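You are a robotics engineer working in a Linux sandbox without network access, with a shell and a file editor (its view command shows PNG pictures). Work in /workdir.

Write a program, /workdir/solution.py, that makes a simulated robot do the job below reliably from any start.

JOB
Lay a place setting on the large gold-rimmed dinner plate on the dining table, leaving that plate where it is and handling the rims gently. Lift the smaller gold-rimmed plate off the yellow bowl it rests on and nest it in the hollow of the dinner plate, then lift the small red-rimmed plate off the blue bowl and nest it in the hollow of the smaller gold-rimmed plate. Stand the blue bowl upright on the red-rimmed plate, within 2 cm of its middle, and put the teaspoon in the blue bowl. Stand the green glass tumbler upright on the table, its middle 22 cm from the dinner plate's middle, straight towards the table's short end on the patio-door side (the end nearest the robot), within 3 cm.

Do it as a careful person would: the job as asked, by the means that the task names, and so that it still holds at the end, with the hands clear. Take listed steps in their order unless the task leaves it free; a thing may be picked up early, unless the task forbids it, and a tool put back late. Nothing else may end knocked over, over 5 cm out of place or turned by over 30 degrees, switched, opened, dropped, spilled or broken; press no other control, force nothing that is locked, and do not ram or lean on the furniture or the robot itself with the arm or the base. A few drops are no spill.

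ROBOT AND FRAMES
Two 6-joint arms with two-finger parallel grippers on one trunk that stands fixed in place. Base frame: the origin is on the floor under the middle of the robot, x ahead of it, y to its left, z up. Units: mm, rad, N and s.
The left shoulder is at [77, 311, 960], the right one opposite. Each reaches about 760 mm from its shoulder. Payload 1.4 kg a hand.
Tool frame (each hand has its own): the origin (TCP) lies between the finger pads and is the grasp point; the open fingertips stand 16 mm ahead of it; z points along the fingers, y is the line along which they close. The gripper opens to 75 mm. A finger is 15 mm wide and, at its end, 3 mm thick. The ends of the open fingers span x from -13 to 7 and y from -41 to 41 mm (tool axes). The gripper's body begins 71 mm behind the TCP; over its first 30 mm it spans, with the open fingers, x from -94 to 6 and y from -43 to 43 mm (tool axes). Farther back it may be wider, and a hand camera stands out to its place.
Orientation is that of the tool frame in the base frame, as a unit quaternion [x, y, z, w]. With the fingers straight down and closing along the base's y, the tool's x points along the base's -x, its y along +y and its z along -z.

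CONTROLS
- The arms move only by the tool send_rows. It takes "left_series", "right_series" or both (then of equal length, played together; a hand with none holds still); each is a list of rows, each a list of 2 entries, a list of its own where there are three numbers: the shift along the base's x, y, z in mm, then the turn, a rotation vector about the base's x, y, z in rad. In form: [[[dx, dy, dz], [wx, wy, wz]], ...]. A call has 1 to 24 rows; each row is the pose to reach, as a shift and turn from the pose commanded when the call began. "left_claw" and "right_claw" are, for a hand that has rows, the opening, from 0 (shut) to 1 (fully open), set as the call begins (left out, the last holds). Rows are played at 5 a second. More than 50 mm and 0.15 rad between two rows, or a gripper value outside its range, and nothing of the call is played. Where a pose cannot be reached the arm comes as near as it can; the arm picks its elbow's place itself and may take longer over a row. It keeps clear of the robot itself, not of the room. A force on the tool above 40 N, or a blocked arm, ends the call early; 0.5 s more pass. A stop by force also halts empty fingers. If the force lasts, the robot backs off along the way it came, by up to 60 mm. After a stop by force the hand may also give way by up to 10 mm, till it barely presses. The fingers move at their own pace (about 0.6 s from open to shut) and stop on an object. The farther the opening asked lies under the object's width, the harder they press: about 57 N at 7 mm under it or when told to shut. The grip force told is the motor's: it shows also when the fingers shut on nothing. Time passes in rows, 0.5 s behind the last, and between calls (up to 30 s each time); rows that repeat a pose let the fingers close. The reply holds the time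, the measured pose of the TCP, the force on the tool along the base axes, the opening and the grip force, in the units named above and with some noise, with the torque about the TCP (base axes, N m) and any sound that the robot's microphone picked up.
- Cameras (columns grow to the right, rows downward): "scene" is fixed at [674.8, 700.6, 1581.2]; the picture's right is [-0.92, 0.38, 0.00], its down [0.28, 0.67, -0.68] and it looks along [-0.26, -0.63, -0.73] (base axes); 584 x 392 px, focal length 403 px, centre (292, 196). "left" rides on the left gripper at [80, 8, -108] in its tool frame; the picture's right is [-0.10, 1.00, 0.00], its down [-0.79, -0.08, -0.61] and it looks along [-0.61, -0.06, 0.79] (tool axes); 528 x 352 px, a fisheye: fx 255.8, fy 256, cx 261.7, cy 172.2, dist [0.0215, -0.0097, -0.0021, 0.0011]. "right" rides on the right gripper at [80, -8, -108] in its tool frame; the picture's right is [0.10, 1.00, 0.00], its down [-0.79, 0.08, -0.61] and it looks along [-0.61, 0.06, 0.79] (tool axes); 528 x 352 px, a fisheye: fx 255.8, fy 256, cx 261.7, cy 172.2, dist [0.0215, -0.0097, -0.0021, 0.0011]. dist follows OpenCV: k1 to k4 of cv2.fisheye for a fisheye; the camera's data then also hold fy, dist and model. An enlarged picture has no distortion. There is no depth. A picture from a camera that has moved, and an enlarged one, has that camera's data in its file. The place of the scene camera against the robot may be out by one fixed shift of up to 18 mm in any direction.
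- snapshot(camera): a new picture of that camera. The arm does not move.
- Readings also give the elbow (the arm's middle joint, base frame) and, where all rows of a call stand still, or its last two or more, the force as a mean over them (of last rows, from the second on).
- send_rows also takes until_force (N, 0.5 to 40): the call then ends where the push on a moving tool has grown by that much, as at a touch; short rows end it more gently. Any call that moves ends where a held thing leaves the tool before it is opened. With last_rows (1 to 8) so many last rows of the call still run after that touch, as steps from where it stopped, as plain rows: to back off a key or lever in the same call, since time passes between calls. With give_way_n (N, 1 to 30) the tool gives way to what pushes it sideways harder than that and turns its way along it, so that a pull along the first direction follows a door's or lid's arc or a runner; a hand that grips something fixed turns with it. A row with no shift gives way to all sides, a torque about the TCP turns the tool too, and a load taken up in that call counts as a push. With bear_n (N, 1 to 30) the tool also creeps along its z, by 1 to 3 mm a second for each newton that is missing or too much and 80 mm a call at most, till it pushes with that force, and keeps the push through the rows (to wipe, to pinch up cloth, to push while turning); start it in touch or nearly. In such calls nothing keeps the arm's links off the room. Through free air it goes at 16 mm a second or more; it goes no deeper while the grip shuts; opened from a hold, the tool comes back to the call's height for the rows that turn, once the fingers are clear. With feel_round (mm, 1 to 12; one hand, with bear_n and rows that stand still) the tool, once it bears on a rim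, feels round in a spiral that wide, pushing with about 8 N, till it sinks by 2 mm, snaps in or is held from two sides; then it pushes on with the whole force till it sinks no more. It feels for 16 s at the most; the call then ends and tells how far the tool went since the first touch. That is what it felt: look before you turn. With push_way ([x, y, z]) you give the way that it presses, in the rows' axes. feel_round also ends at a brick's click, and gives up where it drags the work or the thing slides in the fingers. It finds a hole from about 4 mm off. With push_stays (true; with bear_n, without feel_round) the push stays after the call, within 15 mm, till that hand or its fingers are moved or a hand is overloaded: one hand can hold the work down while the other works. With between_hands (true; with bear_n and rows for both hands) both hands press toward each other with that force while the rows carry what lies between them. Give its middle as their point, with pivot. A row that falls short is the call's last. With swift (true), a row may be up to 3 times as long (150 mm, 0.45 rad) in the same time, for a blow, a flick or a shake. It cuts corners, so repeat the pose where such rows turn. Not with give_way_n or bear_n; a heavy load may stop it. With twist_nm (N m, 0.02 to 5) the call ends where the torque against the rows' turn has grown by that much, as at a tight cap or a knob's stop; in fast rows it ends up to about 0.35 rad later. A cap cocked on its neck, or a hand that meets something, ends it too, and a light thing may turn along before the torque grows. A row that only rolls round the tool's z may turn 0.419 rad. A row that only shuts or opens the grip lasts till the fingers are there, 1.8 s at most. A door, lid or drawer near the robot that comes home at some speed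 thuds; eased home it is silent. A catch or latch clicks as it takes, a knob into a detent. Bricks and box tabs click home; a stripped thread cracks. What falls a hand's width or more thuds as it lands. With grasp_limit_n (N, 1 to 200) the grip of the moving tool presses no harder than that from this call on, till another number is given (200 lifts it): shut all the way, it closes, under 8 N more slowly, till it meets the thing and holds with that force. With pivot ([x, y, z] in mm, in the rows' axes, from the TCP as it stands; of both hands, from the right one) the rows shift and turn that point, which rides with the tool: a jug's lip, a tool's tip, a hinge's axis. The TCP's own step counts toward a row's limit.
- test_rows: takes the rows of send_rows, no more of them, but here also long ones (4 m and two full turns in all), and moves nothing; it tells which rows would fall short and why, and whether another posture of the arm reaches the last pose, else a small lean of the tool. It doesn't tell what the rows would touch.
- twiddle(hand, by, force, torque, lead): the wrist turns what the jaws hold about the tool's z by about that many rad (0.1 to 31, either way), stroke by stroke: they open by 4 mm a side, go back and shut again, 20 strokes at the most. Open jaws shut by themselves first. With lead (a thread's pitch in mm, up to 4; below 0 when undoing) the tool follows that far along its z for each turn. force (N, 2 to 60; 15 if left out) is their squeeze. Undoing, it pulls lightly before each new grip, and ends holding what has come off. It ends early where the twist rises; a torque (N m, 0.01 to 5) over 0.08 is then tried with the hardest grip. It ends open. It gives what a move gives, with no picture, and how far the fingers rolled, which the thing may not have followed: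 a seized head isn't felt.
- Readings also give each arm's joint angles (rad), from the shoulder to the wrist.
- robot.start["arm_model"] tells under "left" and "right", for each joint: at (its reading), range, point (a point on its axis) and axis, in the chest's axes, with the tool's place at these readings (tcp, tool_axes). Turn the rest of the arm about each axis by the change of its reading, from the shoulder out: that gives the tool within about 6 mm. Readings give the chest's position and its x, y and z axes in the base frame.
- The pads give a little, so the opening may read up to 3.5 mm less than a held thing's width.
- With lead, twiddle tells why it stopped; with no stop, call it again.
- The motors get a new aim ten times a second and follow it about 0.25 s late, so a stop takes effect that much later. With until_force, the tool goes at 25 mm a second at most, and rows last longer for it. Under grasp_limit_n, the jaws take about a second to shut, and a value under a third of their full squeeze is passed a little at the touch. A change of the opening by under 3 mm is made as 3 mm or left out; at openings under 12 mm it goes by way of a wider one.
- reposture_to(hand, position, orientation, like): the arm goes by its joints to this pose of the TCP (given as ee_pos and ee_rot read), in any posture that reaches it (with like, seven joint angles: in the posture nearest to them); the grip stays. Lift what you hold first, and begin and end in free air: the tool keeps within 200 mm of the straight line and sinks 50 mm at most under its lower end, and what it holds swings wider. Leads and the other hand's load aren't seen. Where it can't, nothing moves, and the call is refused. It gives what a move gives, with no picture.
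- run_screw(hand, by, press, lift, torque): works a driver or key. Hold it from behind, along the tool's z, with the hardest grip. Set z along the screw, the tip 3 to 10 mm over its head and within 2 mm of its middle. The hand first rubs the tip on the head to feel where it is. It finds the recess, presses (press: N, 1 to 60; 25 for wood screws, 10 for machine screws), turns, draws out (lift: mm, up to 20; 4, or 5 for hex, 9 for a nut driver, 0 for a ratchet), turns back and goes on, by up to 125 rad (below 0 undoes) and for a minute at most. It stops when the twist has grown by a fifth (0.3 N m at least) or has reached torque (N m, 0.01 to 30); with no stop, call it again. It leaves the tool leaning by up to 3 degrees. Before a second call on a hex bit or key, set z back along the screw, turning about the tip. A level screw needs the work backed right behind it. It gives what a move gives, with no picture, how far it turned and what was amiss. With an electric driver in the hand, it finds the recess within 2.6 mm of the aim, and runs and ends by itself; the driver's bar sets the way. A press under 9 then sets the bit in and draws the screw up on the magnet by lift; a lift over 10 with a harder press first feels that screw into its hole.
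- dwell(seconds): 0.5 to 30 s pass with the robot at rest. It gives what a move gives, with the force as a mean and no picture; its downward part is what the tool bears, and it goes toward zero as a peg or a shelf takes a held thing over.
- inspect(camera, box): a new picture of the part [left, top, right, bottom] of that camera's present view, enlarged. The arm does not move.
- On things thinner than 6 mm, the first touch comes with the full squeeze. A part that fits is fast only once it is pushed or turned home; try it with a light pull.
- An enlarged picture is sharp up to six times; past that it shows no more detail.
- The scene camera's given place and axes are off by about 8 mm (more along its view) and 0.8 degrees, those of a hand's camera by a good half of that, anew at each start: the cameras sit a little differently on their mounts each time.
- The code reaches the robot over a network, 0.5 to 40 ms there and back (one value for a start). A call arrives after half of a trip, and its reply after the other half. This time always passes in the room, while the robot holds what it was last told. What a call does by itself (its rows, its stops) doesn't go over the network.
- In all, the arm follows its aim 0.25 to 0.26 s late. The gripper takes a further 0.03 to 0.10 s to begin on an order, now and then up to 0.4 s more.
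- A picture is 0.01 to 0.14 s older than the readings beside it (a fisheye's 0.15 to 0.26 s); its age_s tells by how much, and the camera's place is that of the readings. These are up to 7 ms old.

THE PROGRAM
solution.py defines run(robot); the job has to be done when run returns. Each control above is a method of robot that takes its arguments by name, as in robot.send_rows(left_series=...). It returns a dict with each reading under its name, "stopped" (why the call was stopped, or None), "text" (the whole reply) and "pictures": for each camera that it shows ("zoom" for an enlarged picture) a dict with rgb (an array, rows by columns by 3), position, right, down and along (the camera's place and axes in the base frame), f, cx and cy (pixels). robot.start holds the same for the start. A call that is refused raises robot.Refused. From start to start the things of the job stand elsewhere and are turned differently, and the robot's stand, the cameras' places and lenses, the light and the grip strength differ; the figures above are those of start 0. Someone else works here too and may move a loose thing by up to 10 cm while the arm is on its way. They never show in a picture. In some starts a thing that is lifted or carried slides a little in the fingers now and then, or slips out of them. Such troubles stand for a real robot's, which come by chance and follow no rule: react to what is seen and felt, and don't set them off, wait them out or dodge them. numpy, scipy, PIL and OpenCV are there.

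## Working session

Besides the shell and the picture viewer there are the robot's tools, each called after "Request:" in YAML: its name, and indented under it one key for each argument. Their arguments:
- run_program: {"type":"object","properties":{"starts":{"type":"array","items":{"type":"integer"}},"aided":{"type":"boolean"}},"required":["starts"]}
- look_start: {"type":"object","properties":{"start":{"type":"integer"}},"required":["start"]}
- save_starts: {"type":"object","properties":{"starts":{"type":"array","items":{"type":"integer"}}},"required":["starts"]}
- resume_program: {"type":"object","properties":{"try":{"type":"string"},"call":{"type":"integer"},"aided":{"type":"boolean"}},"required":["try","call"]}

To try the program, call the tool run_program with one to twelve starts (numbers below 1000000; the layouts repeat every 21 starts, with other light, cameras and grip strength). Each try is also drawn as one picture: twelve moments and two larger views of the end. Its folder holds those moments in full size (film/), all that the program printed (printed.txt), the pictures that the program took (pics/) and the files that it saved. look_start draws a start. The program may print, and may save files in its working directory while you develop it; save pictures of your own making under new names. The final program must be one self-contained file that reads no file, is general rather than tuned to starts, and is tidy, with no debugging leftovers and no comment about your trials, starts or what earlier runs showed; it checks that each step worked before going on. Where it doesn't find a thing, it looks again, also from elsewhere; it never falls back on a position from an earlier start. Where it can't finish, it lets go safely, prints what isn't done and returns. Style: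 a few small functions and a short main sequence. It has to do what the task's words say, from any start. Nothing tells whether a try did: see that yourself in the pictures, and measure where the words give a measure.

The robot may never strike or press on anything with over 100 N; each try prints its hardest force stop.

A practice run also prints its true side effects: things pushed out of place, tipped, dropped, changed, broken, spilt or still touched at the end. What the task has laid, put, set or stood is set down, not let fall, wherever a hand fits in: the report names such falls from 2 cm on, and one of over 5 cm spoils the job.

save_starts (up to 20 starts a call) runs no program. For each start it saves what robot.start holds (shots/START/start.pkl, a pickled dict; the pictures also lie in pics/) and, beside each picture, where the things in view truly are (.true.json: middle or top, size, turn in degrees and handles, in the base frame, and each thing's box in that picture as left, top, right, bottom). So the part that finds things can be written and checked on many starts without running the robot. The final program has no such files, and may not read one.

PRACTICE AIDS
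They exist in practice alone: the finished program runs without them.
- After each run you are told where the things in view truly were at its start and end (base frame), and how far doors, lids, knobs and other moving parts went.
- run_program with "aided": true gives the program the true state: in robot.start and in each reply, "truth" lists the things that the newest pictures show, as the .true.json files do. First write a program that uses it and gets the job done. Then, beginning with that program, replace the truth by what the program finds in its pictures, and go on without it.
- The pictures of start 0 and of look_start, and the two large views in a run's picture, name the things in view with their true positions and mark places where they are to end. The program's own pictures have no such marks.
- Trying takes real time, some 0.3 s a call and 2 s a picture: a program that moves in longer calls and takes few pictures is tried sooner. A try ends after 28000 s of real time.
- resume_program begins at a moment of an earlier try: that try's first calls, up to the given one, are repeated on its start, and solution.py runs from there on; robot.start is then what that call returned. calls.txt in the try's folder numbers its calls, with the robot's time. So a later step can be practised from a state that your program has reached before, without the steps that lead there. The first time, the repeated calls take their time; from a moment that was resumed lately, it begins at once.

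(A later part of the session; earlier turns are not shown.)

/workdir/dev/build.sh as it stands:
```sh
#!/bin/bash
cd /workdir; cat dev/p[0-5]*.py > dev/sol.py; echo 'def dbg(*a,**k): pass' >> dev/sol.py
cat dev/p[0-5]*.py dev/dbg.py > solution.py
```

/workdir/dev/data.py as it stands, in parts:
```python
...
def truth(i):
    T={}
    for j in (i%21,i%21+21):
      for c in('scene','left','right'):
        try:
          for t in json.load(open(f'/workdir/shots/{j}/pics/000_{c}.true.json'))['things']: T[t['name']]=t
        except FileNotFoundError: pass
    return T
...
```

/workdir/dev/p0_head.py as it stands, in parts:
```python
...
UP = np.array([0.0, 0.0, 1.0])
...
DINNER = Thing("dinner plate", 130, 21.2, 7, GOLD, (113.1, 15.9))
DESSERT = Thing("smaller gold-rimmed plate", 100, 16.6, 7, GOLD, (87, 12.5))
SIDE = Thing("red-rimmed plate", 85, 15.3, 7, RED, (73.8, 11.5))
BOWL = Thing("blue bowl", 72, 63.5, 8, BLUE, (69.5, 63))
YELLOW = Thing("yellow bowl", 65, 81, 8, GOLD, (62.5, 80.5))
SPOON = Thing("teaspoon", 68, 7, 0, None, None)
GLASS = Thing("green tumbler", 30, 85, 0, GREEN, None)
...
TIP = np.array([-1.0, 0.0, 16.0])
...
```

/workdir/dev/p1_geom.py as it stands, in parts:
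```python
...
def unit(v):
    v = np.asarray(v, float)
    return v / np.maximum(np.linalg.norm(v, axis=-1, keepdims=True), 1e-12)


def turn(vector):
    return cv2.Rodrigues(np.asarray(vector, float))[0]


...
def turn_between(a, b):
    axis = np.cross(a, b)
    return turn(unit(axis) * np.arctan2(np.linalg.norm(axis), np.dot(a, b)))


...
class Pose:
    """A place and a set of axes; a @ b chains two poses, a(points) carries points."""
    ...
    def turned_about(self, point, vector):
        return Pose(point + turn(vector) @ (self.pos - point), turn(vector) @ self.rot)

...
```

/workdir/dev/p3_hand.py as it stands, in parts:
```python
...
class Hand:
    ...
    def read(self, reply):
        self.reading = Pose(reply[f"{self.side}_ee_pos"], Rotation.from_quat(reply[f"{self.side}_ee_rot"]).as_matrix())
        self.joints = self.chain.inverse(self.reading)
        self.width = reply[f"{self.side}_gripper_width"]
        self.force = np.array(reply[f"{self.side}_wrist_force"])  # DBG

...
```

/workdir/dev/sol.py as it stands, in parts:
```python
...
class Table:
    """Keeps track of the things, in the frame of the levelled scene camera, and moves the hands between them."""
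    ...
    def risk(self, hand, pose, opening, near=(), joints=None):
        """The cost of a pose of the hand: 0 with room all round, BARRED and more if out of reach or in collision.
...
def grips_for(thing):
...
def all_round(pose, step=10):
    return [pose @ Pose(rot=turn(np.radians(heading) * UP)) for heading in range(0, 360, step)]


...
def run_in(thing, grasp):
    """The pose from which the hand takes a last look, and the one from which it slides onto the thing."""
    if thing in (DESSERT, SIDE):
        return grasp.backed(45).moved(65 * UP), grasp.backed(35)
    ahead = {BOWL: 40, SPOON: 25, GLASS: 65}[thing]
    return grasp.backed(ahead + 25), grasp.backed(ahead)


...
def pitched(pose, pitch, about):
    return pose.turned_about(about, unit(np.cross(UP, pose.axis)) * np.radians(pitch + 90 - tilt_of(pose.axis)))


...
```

```bash
cd /workdir; cat dev/p5_task.py dev/dbg.py dev/t12.py dev/data.py dev/show.py
```

```text
# ---------------------------------------------------------------- taking and setting down

def hold(tip, rot):
    """The pose of the tool that has its fingertips at this point."""
    return Pose(tip - rot @ TIP, rot)


def rim_grips(dish, slope, depth, swivels):
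    """Grips (tool poses in the dish's axes, each with a cost) that pinch a wall of this slope."""
    inward = attitude(0, slope)[:, 2]
    tip = np.array([1 - dish.radius, 0, dish.height - 2]) + (depth - 1) * inward
    return [(hold(tip, attitude(0, slope, roll) @ turn([0, np.radians(swivel), 0])), abs(swivel) / 2)
            for roll in (-90, 90) for swivel in swivels]


def grips_for(thing):
    if thing is GLASS:
        return [(Pose([0, 0, 58], attitude(0, pitch)), abs(pitch - 70) / 5) for pitch in range(40, 101, 10)]
    if thing is SPOON:
        return [(hold([6, 0, 7 * abs(np.cos(np.radians(pitch)))], attitude(heading, pitch)), (pitch - 90) ** 2 / 80)
                for heading in (0, 180) for pitch in range(50, 121, 10)]
    if thing is BOWL:
        return rim_grips(BOWL, 66, 24, (0, -20, 20))
    return rim_grips(thing, 18, 23 if thing is DESSERT else 14.5, [0])


def all_round(pose, step=10):
    return [pose @ Pose(rot=turn(np.radians(heading) * UP)) for heading in range(0, 360, step)]


def rests_for(thing, place):
    """Poses, each with a cost, in which the thing may be let go at a place."""
    if thing is not SPOON:
        return [(pose, 0) for pose in all_round(Pose(place))]
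    rests = []
    for dip, roll in itertools.product((36, 46), (0, -25, 25, -50, 50)):
        leaning = Pose([8, 0, 1 + abs(roll) / 12], turn([0, np.radians(dip), 0]) @ turn([np.radians(roll), 0, 0]))
        rests += [(pose @ leaning @ Pose([-60, 0, -1]), (dip - 36) / 2 + roll ** 2 / 150) for pose in all_round(Pose(place), 15)]
    return rests


def body_of(thing, pose):
    """Balls around a held thing."""
    if thing is SPOON:
        points = np.linspace([-60, 0, 0], [60, 0, 0], 5)
    else:
        points = np.vstack([circle(thing.radius, 0.8 * thing.height, 16), circle(0.7 * thing.radius, 0, 12)])
    return np.c_[pose(points), np.zeros(len(points))]


def plan_carry(table, hand, thing, grip, start, rest):
    """The cost and the two ends of the lowest good way through the air between two poses of a held thing."""
    def way(rise):
        height = max(start.pos[2], rest.pos[2]) + rise
        ends = [Pose([*pose.pos[:2], height], pose.rot) for pose in (start, rest)]
        poses = [ends[0].towards(ends[1], part) for part in np.linspace(0, 1, 7)]
        return rise / 10 + max(table.risk(hand, pose @ grip, 5, [thing]) + crowding(table.gaps(body_of(thing, pose), [thing]))
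                               for pose in poses), ends
    return min(map(way, (35, 55, 75, 95, 115)), key=lambda w: w[0])


def plan(table, hand, thing, place, holds):
    """The best of the holds (cost, pose of the thing, grip) with a rest at the place and a way there."""
    near = [thing, DINNER, DESSERT, SIDE] + [BOWL] * (thing is SPOON) if thing is not GLASS else [thing]
    pairs, rests = [], {}
    for cost, pose, grip in holds:
        if cost < BARRED:
            if grip not in rests:
                rests[grip] = [(extra + table.risk(hand, rest @ grip, RELEASE[thing], near), rest)
                               for rest, extra in rests_for(thing, place)]
            pairs += [(cost + more + 3 * np.linalg.norm(pose.step_to(rest)[1]), pose, grip, rest)
                      for more, rest in rests[grip] if more < BARRED]
    best = Plan(BARRED)
    for cost, pose, grip, rest in sorted(pairs, key=lambda pair: pair[0])[:60]:
        if cost + 4 < best.cost:
            more, way = plan_carry(table, hand, thing, grip, pose, rest)
            best = min(best, Plan(cost + more, hand, pose, grip, rest, way), key=lambda p: p.cost)
    return best


def run_in(thing, grasp):
    """The pose from which the hand takes a last look, and the one from which it slides onto the thing."""
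    if thing in (DESSERT, SIDE):
        return grasp.backed(45).moved(65 * UP), grasp.backed(35)
    ahead = {BOWL: 40, SPOON: 25, GLASS: 65}[thing]
    return grasp.backed(ahead + 25), grasp.backed(ahead)


def plan_move(table, hand, thing, place):
    """Chooses how to take a thing from where it is to a place."""
    pose, near = table.where[thing], [thing] + [{DESSERT: YELLOW, SIDE: BOWL}.get(thing)]
    holds = []
    for (grip, cost), turned in itertools.product(grips_for(thing), [pose] if thing is SPOON else all_round(pose)):
        grasp = turned @ grip
        holds.append((cost + max(table.risk(hand, p, OPENING[thing], near) for p in (grasp, *run_in(thing, grasp))), turned, grip))
    return plan(table, hand, thing, place, holds)


Plan = namedtuple("Plan", "cost hand pose grip rest way", defaults=[None] * 5)
OPENING = {DESSERT: 20, SIDE: 18, BOWL: 26, SPOON: 28, GLASS: FULL_OPENING}
RELEASE = {DESSERT: 13, SIDE: 13, BOWL: 20, SPOON: 20, GLASS: FULL_OPENING}
SQUEEZE = {DESSERT: 45, SIDE: 45, BOWL: 45, SPOON: 40, GLASS: 25}


def tr(table, tag, thing, hand):  # DBG
    key = {DESSERT: 'dessert', SIDE: 'side', BOWL: 'blue', SPOON: 'spoon', GLASS: 'tumbler'}[thing]  # DBG
    t = [(t['centre'], t['tilt'], t['yaw']) for t in table.robot.snapshot(camera='scene')['truth'] if key in t['name']] if 'truth' in table.robot.start else ''  # DBG
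    dbg(tag, key, t, 'tip', hand.pose(TIP), 'pitch', tilt_of(hand.pose.axis) - 90, 'w', hand.width, 'F', hand.force)  # DBG


def take(table, hand, thing, place):
    """Grips a thing and gives the plan for carrying it."""
    for _ in range(4):
        pose = table.locate(thing)
        for plate, bowl in ((DESSERT, YELLOW), (SIDE, BOWL)):
            if plate in table.where and table.where[plate].pos[2] > TABLE + 45:
                table.where[bowl] = Pose([*table.where[plate].pos[:2], TABLE])
        chosen = plan_move(table, hand, thing, place)
        if chosen.cost >= BARRED:
            raise Setback(f"there is no room to take the {thing.name}")
        grasp = chosen.pose @ chosen.grip
        end = chosen.rest @ chosen.grip  # DBG
        dbg('plan', thing.name, chosen.cost, 'grasp', np.degrees(hand.joints_for(grasp)).round(), grasp.axis, 'end', np.degrees(hand.joints_for(end)).round(), end.axis, chosen.way[0].pos)
        table.travel(hand, run_in(thing, grasp)[0])
        view = table.sight(hand)
        now = thing in (SPOON, GLASS) and table.spot(thing, view, pose, 25) or table.glance(thing)
        if not now or apart(now.pos, pose.pos) > 15:
            continue
        grasp = now @ pose.inverse() @ grasp
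        hand.go(run_in(thing, grasp)[1], within=2, opening=OPENING[thing])
        hand.go(grasp, within=1.5, pace=8)
        tr(table, 'at', thing, hand)  # DBG
        hand.grip(0, grasp_limit_n=SQUEEZE[thing])
        tr(table, 'shut', thing, hand)  # DBG
        return chosen._replace(pose=now @ pose.inverse() @ chosen.pose)
    raise Setback(f"the {thing.name} keeps moving")


def held(table, hand, thing, grip):
    """The grip as it is now, seen by the scene camera where that is possible."""
    if hand.width < 1:
        raise Setback(f"the {thing.name} is not in the fingers")
    expected = hand.pose @ grip.inverse()
    table.where[thing] = expected
    if thing.ring:
        seen = table.spot(thing, table.view(expected.pos, thing.radius + 35), expected, 50, rise=20)
        dbg('held', expected, seen)
        if seen:
            return Pose(seen.pos, turn_between(expected.axis, seen.axis) @ expected.rot).inverse() @ hand.pose
    return grip


def carry(table, thing, chosen, target):
    hand = chosen.hand
    lifted = Pose([*chosen.pose.pos[:2], chosen.way[0].pos[2]], chosen.pose.rot) @ chosen.grip
    hand.go(lifted, within=5, pace=15)
    tr(table, 'lift', thing, hand)  # DBG
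    grip = held(table, hand, thing, chosen.grip)
    hand.go(chosen.way[0] @ grip, within=6)
    hand.go(chosen.way[1] @ grip, within=6, pace=20)
    tr(table, 'over', thing, hand)  # DBG
    grip = held(table, hand, thing, grip)
    return grip, chosen.rest


def pitched(pose, pitch, about):
    return pose.turned_about(about, unit(np.cross(UP, pose.axis)) * np.radians(pitch + 90 - tilt_of(pose.axis)))


def lay_plate(table, hand, plate, grip, rest):
    def touching(grip):
        level = rest @ grip
        return pitched(level, 24, rest.pos + 0.6 * plate.radius * unit(level.axis * [1, 1, 0]))

    hand.go(touching(grip).moved(22 * UP), pace=12)
    tr(table, 'low', plate, hand)  # DBG
    grip = held(table, hand, plate, grip)
    hand.go(touching(grip).moved(-4 * UP), within=2, tries=3, pace=4)
    tr(table, 'touch', plate, hand)  # DBG
    hand.grip(RELEASE[plate])
    tr(table, 'open', plate, hand)  # DBG
    ahead = unit(hand.pose.axis * [1, 1, 0])
    flat = pitched(rest @ grip, 29, rest.pos - plate.radius * ahead + (plate.height - 2) * UP).moved(4 * UP)
    hand.go(flat, within=2, tries=2, pace=4)
    tr(table, 'flat', plate, hand)  # DBG
    hand.go(flat.moved(-32 * ahead + 12 * UP), tries=2, within=5, pace=5)
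    tr(table, 'out', plate, hand)  # DBG
    hand.shift(-10 * ahead + 50 * UP)


def set_down(table, hand, thing, grip, rest):
    hand.go((rest @ grip).moved(15 * UP), pace=12)
    grip = held(table, hand, thing, grip)
    tr(table, 'low', thing, hand)  # DBG
    hand.look()  # DBG
    hand.go((rest @ grip).moved(10 * UP), within=2, pace=6)
    hand.go((rest @ grip).moved(-3 * UP), within=2, tries=3, pace=4)
    tr(table, 'touch', thing, hand)  # DBG
    hand.grip(RELEASE[thing])
    tr(table, 'open', thing, hand)  # DBG
    hand.go(hand.pose.backed(70), tries=1, pace=10)
    tr(table, 'out', thing, hand)  # DBG


def run(robot):
    table = Table(robot)
    table.survey()
    for thing, hand, base in ((DESSERT, table.left, DINNER), (SIDE, table.right, DESSERT), (BOWL, table.right, SIDE),
                              (SPOON, table.left, BOWL), (GLASS, table.right, DINNER)):
        place = table.locate(base).pos + ([0, -220, 0] if thing is GLASS else base.floor * UP)
        chosen = take(table, hand, thing, place)
        grip, rest = carry(table, thing, chosen, place)
        (lay_plate if thing in (DESSERT, SIDE) else set_down)(table, hand, thing, grip, rest)
        table.park(hand)
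        if thing is not SPOON:
            dbg('RESULT', thing.name, table.locate(thing).pos - place)
        else:
            table.view(place, 90)


np.set_printoptions(precision=1, suppress=True, linewidth=200)
_lines = []
def dbg(*a, level=1):
    def f(x):
        if isinstance(x, Pose): return '%s/%s' % (x.pos, np.degrees(np.arcsin(np.clip(x.axis[:2], -1, 1))))
        if isinstance(x, (float, np.floating)): return '%.2f' % x
        return str(x)
    _lines.append('%3d %s%s' % (len(_log), '    ' * (level - 1), ' '.join(map(f, a))))
_log = []
_run = run
def run(robot):
    import pickle
    log = _log; log.append(('start', {}, robot.start))
    class Proxy:
        start, Refused = robot.start, robot.Refused
        def __getattr__(self, name):
            def call(**kw):
                r = getattr(robot, name)(**kw); log.append((name, kw, r))
                extra = [l for l in r['text'].split('\n') if name == 'send_rows' and not l.startswith(('clock', 'left_', 'right_', 'chest', 'left joints', 'right joints'))]
                if extra or r['stopped']: dbg('!!', r['stopped'], extra)
                return r
            return call
    try:
        _run(Proxy())
    finally:
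        pickle.dump(log, open('log.pkl', 'wb')); open('dbg.txt', 'w').write('\n'.join(_lines) + '\n')
from data import *
class Fake:
    def __init__(s,i): s.start=pickle.load(open(f'shots/{i}/start.pkl','rb'))
N={DINNER:'gold rimmed dinner plate',DESSERT:'gold rimmed dessert plate',SIDE:'holiday side plate',BOWL:'blue cereal bowl',YELLOW:'yellow latte bowl',SPOON:'teaspoon',GLASS:'green juice tumbler'}
t0=time.time()
for i in range(21):
    tb=Table(Fake(i)); T=truth(i)
    if i==0:
        for h in tb.hands: print(h.joints.round(3).tolist(),tb.robot.start[h.side+'_joint angles'],h.chain.forward(h.joints)[0].step_to(h.reading))
    for th,n in N.items(): tb.where[th]=Pose([*T[n]['centre'][:2],T[n]['foot_top_z'][0]],turn(np.radians(T[n]['yaw'])*UP))
    o=''
    for th,h,base in ((DESSERT,tb.left,DINNER),(SIDE,tb.right,DESSERT),(BOWL,tb.right,SIDE),(SPOON,tb.left,BOWL),(GLASS,tb.right,DINNER)):
        place=tb.where[base].pos+([0,-220,0] if th is GLASS else base.floor*UP)
        p=plan_move(tb,h,th,place)
        hd=lambda q:'%4.0f/%2.0f'%(np.degrees(np.arctan2(q.axis[1],q.axis[0])),tilt_of(q.axis)-90)
        o+=' | %4.0f '%p.cost+(hd(p.pose@p.grip)+hd(p.rest@p.grip) if p.hand else ' '*14)
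        tb.where[th]=Pose(place)
    print('%2d'%i,o)
print(time.time()-t0)
import sys; sys.path.insert(0,'/workdir/dev')
from sol import *
import pickle,json,time,glob
np.set_printoptions(precision=1,suppress=True,linewidth=200)
def truth(i):
    T={}
    for j in (i%21,i%21+21):
      for c in('scene','left','right'):
        try:
          for t in json.load(open(f'/workdir/shots/{j}/pics/000_{c}.true.json'))['things']: T[t['name']]=t
        except FileNotFoundError: pass
    return T
def grid(ims,n,path='/workdir/dev/a.png'):
    ims=[np.clip(np.nan_to_num(i),0,255).astype(np.uint8) for i in ims]
    ims=[i[:,:,::-1] if i.ndim==3 else cv2.cvtColor(i,cv2.COLOR_GRAY2BGR) for i in ims]
    while len(ims)%n: ims.append(ims[0]*0)
    cv2.imwrite(path,np.vstack([np.hstack(ims[j:j+n]) for j in range(0,len(ims),n)]))
import sys,pickle,cv2,numpy as np
log=pickle.load(open(f'runs/{sys.argv[1]}/log.pkl','rb')); ims=[]
for a in sys.argv[2:]:
    i=int(a)
    while not log[i][2]['pictures']: i-=1
    v=list(log[i][2]['pictures'].values())[0]['rgb'][:,:,::-1]
    k=min(528/v.shape[1],352/v.shape[0]); v=cv2.resize(v,None,fx=k,fy=k,interpolation=cv2.INTER_AREA)
    im=np.zeros((352,528,3),np.uint8); im[:v.shape[0],:v.shape[1]]=v; cv2.putText(im,str(i),(5,25),0,.8,(0,0,255),2); ims.append(im)
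n=3 if len(ims)!=4 and len(ims)>2 else min(2,len(ims))
while len(ims)%n: ims.append(ims[0]*0)
cv2.imwrite('dev/a.png',np.vstack([np.hstack(ims[j:j+n]) for j in range(0,len(ims),n)]))
```

View /workdir/start0/pics/000_scene.png

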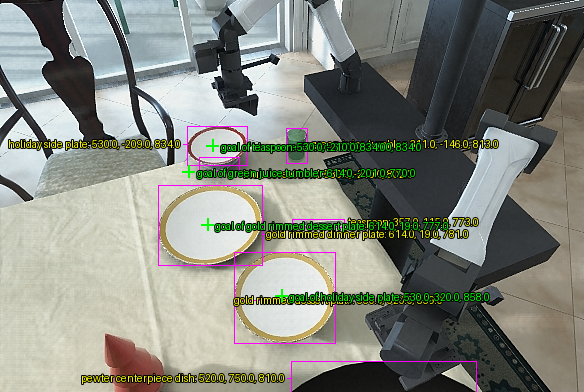

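```bash
cd /workdir; cat > dev/t13.py <<'E'
from data import *
class Fake:
    def __init__(s,i): s.start=pickle.load(open(f'shots/{i}/start.pkl','rb'))
N={DINNER:'gold rimmed dinner plate',DESSERT:'gold rimmed dessert plate',SIDE:'holiday side plate',BOWL:'blue cereal bowl',YELLOW:'yellow latte bowl',SPOON:'teaspoon',GLASS:'green juice tumbler'}
i=2
tb=Table(Fake(i)); T=truth(i)
for th,n in N.items(): tb.where[th]=Pose([*T[n]['centre'][:2],T[n]['foot_top_z'][0]],turn(np.radians(T[n]['yaw'])*UP)); print(th.name,tb.where[th].pos)
h=tb.left; th=DESSERT
place=tb.where[DINNER].pos+7*UP
for grip,c in grips_for(th):
    print([round(max(tb.risk(h,p,20,[th,YELLOW]) for p in (t@grip,*run_in(th,t@grip)))) for t in all_round(tb.where[th])])
    print([round(tb.risk(h,t@grip,13,[th,DINNER,DESSERT,SIDE])) for t in all_round(Pose(place))])
    print([round(tb.risk(h,pitched(t@grip,26,(t@grip)(TIP)),13,[th,DINNER,DESSERT,SIDE])) for t in all_round(Pose(place))])
E
python3 dev/t13.py; ls runs/006_start2 runs/006_start2/film
```

```text
dinner plate [582. -58. 770.]
smaller gold-rimmed plate [530. 220. 851.]
red-rimmed plate [ 530. -309.  826.]
blue bowl [ 530. -310.  770.]
yellow bowl [530. 220. 770.]
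teaspoon [345. 115. 770.]
green tumbler [286. -63. 770.]
[1078, 1077, 1077, 1076, 1075, 1074, 1072, 1069, 1065, 1060, 1051, 1013, 0, 0, 0, 0, 3, 26, 37, 19, 48, 1020, 1054, 1057, 1029, 1064, 1069, 1072, 1074, 1075, 1076, 1077, 1078, 1078, 1078, 1078]
[2171, 1004, 1023, 1054, 1037, 1040, 1050, 1057, 1061, 1063, 1065, 1066, 1067, 1068, 1068, 1068, 1068, 1067, 1066, 1065, 1063, 1060, 1055, 1049, 1039, 1021, 1011, 1011, 2405, 2458, 2413, 2174, 1106, 1098, 1106, 1105]
[79, 1012, 1031, 1054, 1046, 1030, 1041, 1048, 1053, 1056, 1058, 1060, 1061, 1062, 1062, 1062, 1062, 1061, 1059, 1058, 1055, 1051, 1046, 1039, 1029, 1015, 1011, 1011, 1145, 1231, 1203, 55, 8, 0, 2, 7]
[1078, 1078, 1078, 1077, 1076, 1075, 1074, 1072, 1069, 1065, 1031, 1054, 1056, 1022, 56, 18, 37, 27, 4, 0, 0, 0, 0, 1011, 1050, 1059, 1065, 1069, 1072, 1074, 1075, 1076, 1077, 1077, 1078, 1078]
[2273, 2195, 1000, 1011, 1019, 1037, 1048, 1055, 1059, 1062, 1064, 1066, 1067, 1068, 1068, 1068, 1068, 1067, 1067, 1065, 1064, 1061, 1057, 1051, 1041, 1034, 1058, 1026, 1005, 2194, 2285, 2263, 1135, 1095, 1140, 2314]
[53, 1, 1011, 1011, 1013, 1028, 1038, 1046, 1051, 1055, 1057, 1059, 1061, 1061, 1062, 1062, 1062, 1061, 1060, 1059, 1056, 1053, 1049, 1042, 1032, 1043, 1057, 1033, 1014, 106, 1139, 1129, 33, 0, 28, 1119]
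runs/006_start2:
calls.txt
dbg.txt
film
film.png
log.pkl
pics
printed.txt
solution.py

runs/006_start2/film:
00_0s.png
01_27s.png
02_40s.png
03_53s.png
04_61s.png
05_77s.png
06_95s.png
07_111s.png
08_120s.png
09_124s.png
10_135s.png
11_142s.png
```

```bash
cd /workdir; python3 - <<'E'
import re
s=open('dev/p5_task.py').read()
s=s.replace('''    if thing is not SPOON:
        return [(pose, 0) for pose in all_round(Pose(place))]
''','''    if thing is not SPOON:
        raised = Pose().turned_about(np.array([0.6 * thing.radius, 0, 0]), [0, np.radians(7) * (thing in (DESSERT, SIDE)), 0])
        return [(pose @ raised, 0) for pose in all_round(Pose(place))]
''')
s=s.replace('''    def touching(grip):
        level = rest @ grip
        return pitched(level, 24, rest.pos + 0.6 * plate.radius * unit(level.axis * [1, 1, 0]))
''','''    rest = Pose(rest.pos - 0.6 * plate.radius * np.sin(np.radians(7)) * UP, turn_between(rest.axis, UP) @ rest.rot)

    def touching(grip):
        level = rest @ grip
        return pitched(level, 25, rest.pos + 0.6 * plate.radius * unit(level.axis * [1, 1, 0]))
''')
open('dev/p5_task.py','w').write(s)
E
dev/build.sh; python3 dev/t12.py
```

```text
[0.596, 0.501, 1.326, 1.306, -0.003, 0.596] [-0.595, 0.499, 0.0, 1.567, 1.065, 1.574, -0.595] (array([-0.,  0., -0.]), array([0., 0., 0.]))
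[0.003, 0.468, 1.386, 1.284, 0.006, -0.005] [0.003, 0.468, 0.0, 1.627, 1.044, 1.578, -0.003] (array([0., 0., 0.]), array([0., 0., 0.]))
 0  |    4  -40/18 -40/25 |    9   30/18  10/25 |    4   20/66  20/66 |   41  -21/70 -66/44 |    6   34/60  30/60
 1  |    4  -30/18 -30/25 |    5   30/18  30/25 |    4   10/66  10/66 |   22   51/70 -59/63 |    4   47/70  50/70
 2  |    4  -30/18 -30/25 |    5   20/18  20/25 |    4  -10/66 -10/66 |   24  -80/80 -60/34 |    4   45/70  40/70
 3  |    4  -50/18 -50/25 |   11   50/18  50/25 |    4  -10/66 -10/66 |   16  -78/90 -75/54 |    4   67/70  70/70
 4  |    4  -50/18 -50/25 |   11  -50/18 -30/25 |    4  -20/66 -20/66 |   28  -68/70 -16/63 |    4   63/70  60/70
 5  |    8   40/18 -40/25 |    5   60/18  70/25 |    4   10/66  10/66 |   16  -81/90 -75/54 |    6   39/70  40/70
 6  |    4  -50/18 -50/25 |    9  -40/18 -30/25 |    4   30/66  30/66 |   18   66/90  -0/54 |    4   16/70  20/70
 7  |    4  -10/18 -10/25 |    7   40/18  20/25 |    4   20/66  20/66 |   24   25/80  -0/34 |    6  -40/60 -40/60
 8  |    4  -40/18 -40/25 |   20   30/18  30/25 |    4  -10/66 -10/66 |   31   57/80  -0/44 |    4   38/70  40/70
 9  |    4  -20/18 -20/25 |    5   30/18  30/25 |    4   20/66  20/66 |   18  -60/80 -60/44 |    6   48/60  50/60
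10  |    4  -30/18 -30/25 |    7   30/18  20/25 |    4   20/66  20/66 |   18  -61/80 -60/44 |    4   19/70  20/70
11  |    4  -50/18 -50/25 |   17   50/18  20/25 |    4  -20/66 -20/66 |   19   83/90  15/54 |    4   54/70  50/70
12  |    4   10/18  10/25 |    6   40/18  40/25 |    4   30/66  30/66 |   13   -6/80  -0/44 |    4  -49/70 -50/70
13  |    5   20/18 -10/25 |    5   40/18  40/25 |    4   10/66  10/66 |   22  -72/70  14/63 |    4   34/70  30/70
14  |    4   20/18  20/25 |    5   30/18  30/25 |    4    0/66   0/66 |   17    3/90 -15/54 |    4   74/70  60/70
15  |    4   30/18  20/25 |    6   60/18  70/25 |    4   40/66  40/66 |   22   34/70 -89/63 |    4   69/70  70/70
16  |    4  -30/18 -30/25 |    5   30/18  30/25 |    4    0/66   0/66 |   19   95/90  15/54 |    4   60/70  60/70
17  |    4  -30/18 -30/25 |    6   30/18  20/25 |    4    0/66   0/66 |   23   -1/70 -74/63 |    4  -50/70 -50/70
18  |    4  -40/18 -40/25 |    5   40/18  30/25 |    4    0/66   0/66 |   20  102/90  -0/54 |    4   63/70  60/70
19  |    4  -40/18 -40/25 |    7   40/18  20/25 |    4   30/66  30/66 |   13   29/80  30/44 |    4   74/70  70/70
20  |    4  -10/18 -10/25 |    5   40/18  20/25 |    4  -10/66 -10/66 |   41   64/70 -51/44 |    5   -4/70   0/70
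63.58129048347473
```

View /workdir/runs/006_start2/film.png

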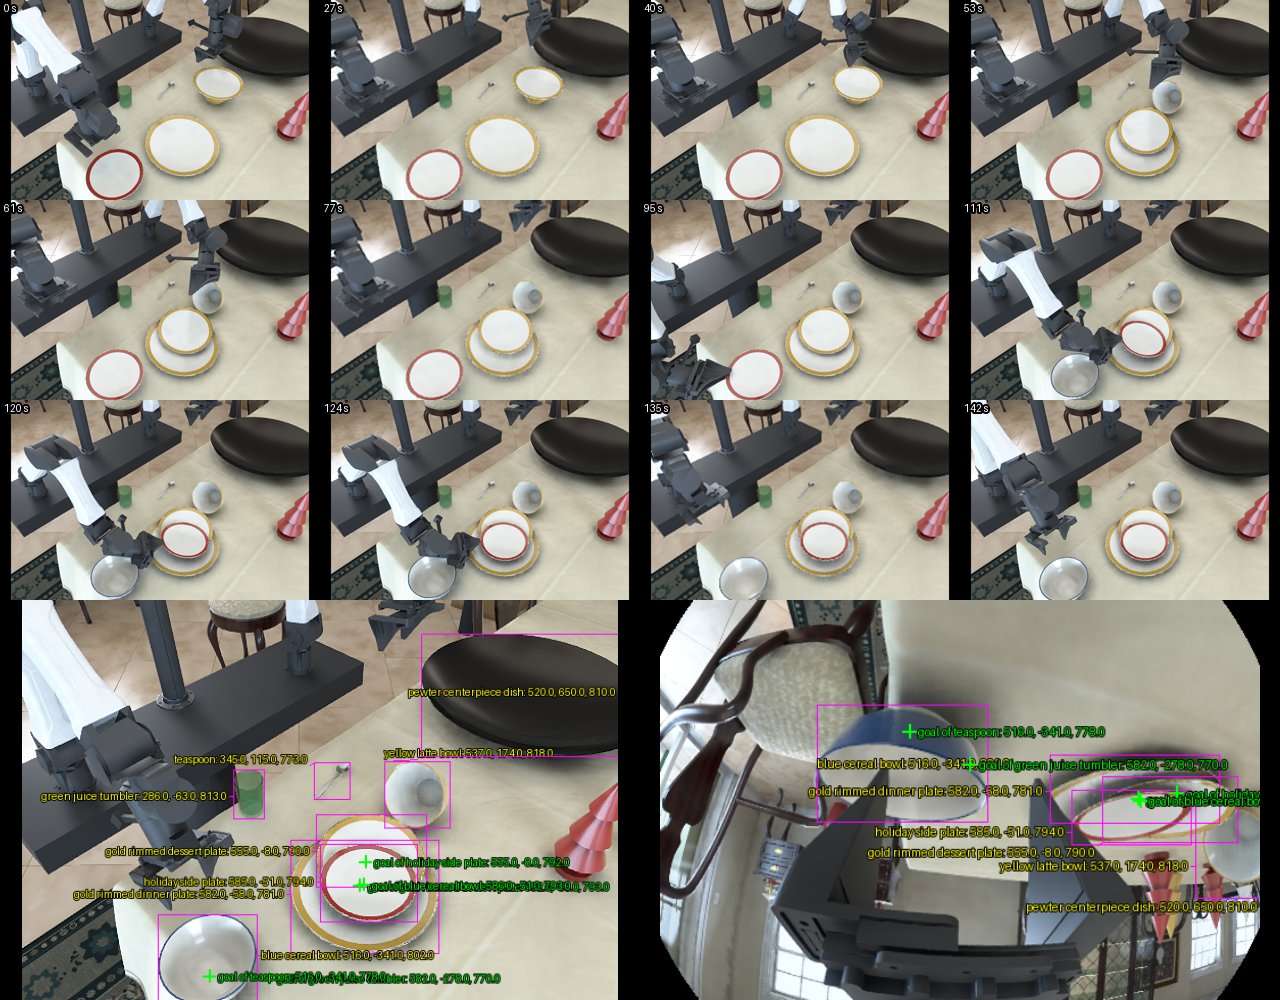

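Request:
run_program:
  starts: [2]
  aided: true

```text
start 2: the program ran to its end; ended at 320 s after 244 calls; force stops 0; side effects: none; picture: runs/007_start2/film.png
truly, at the start (base frame, mm): gold rimmed dessert plate middle [530.0, 220.0, 859.0], turned -180.0 degrees; gold rimmed dinner plate middle [582.0, -58.0, 781.0], turned 180.0 degrees; holiday side plate middle [530.0, -309.0, 834.0], turned -180.0 degrees; blue cereal bowl middle [530.0, -310.0, 802.0], turned -180.0 degrees; green juice tumbler middle [286.0, -63.0, 813.0], turned 25.0 degrees; teaspoon middle [345.0, 115.0, 773.0], turned 100.0 degrees; yellow latte bowl middle [530.0, 220.0, 810.0], turned -180.0 degrees; pewter centerpiece dish middle [520.0, 650.0, 810.0], turned -180.0 degrees; red ceramic tree middle [830.0, 250.0, 880.0], turned -180.0 degrees
truly, at the end (base frame, mm): gold rimmed dessert plate middle [584.0, -57.0, 782.0], turned 177.0 degrees; gold rimmed dinner plate middle [582.0, -58.0, 781.0], turned 180.0 degrees; holiday side plate middle [579.0, -53.0, 785.0], turned 177.0 degrees; blue cereal bowl middle [560.0, -51.0, 813.0], turned -170.0 degrees; green juice tumbler middle [575.0, -283.0, 813.0], turned 20.0 degrees; teaspoon middle [552.0, -71.0, 821.0], turned 84.0 degrees; yellow latte bowl middle [530.0, 220.0, 810.0], turned -180.0 degrees; pewter centerpiece dish middle [520.0, 650.0, 810.0], turned -180.0 degrees
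```

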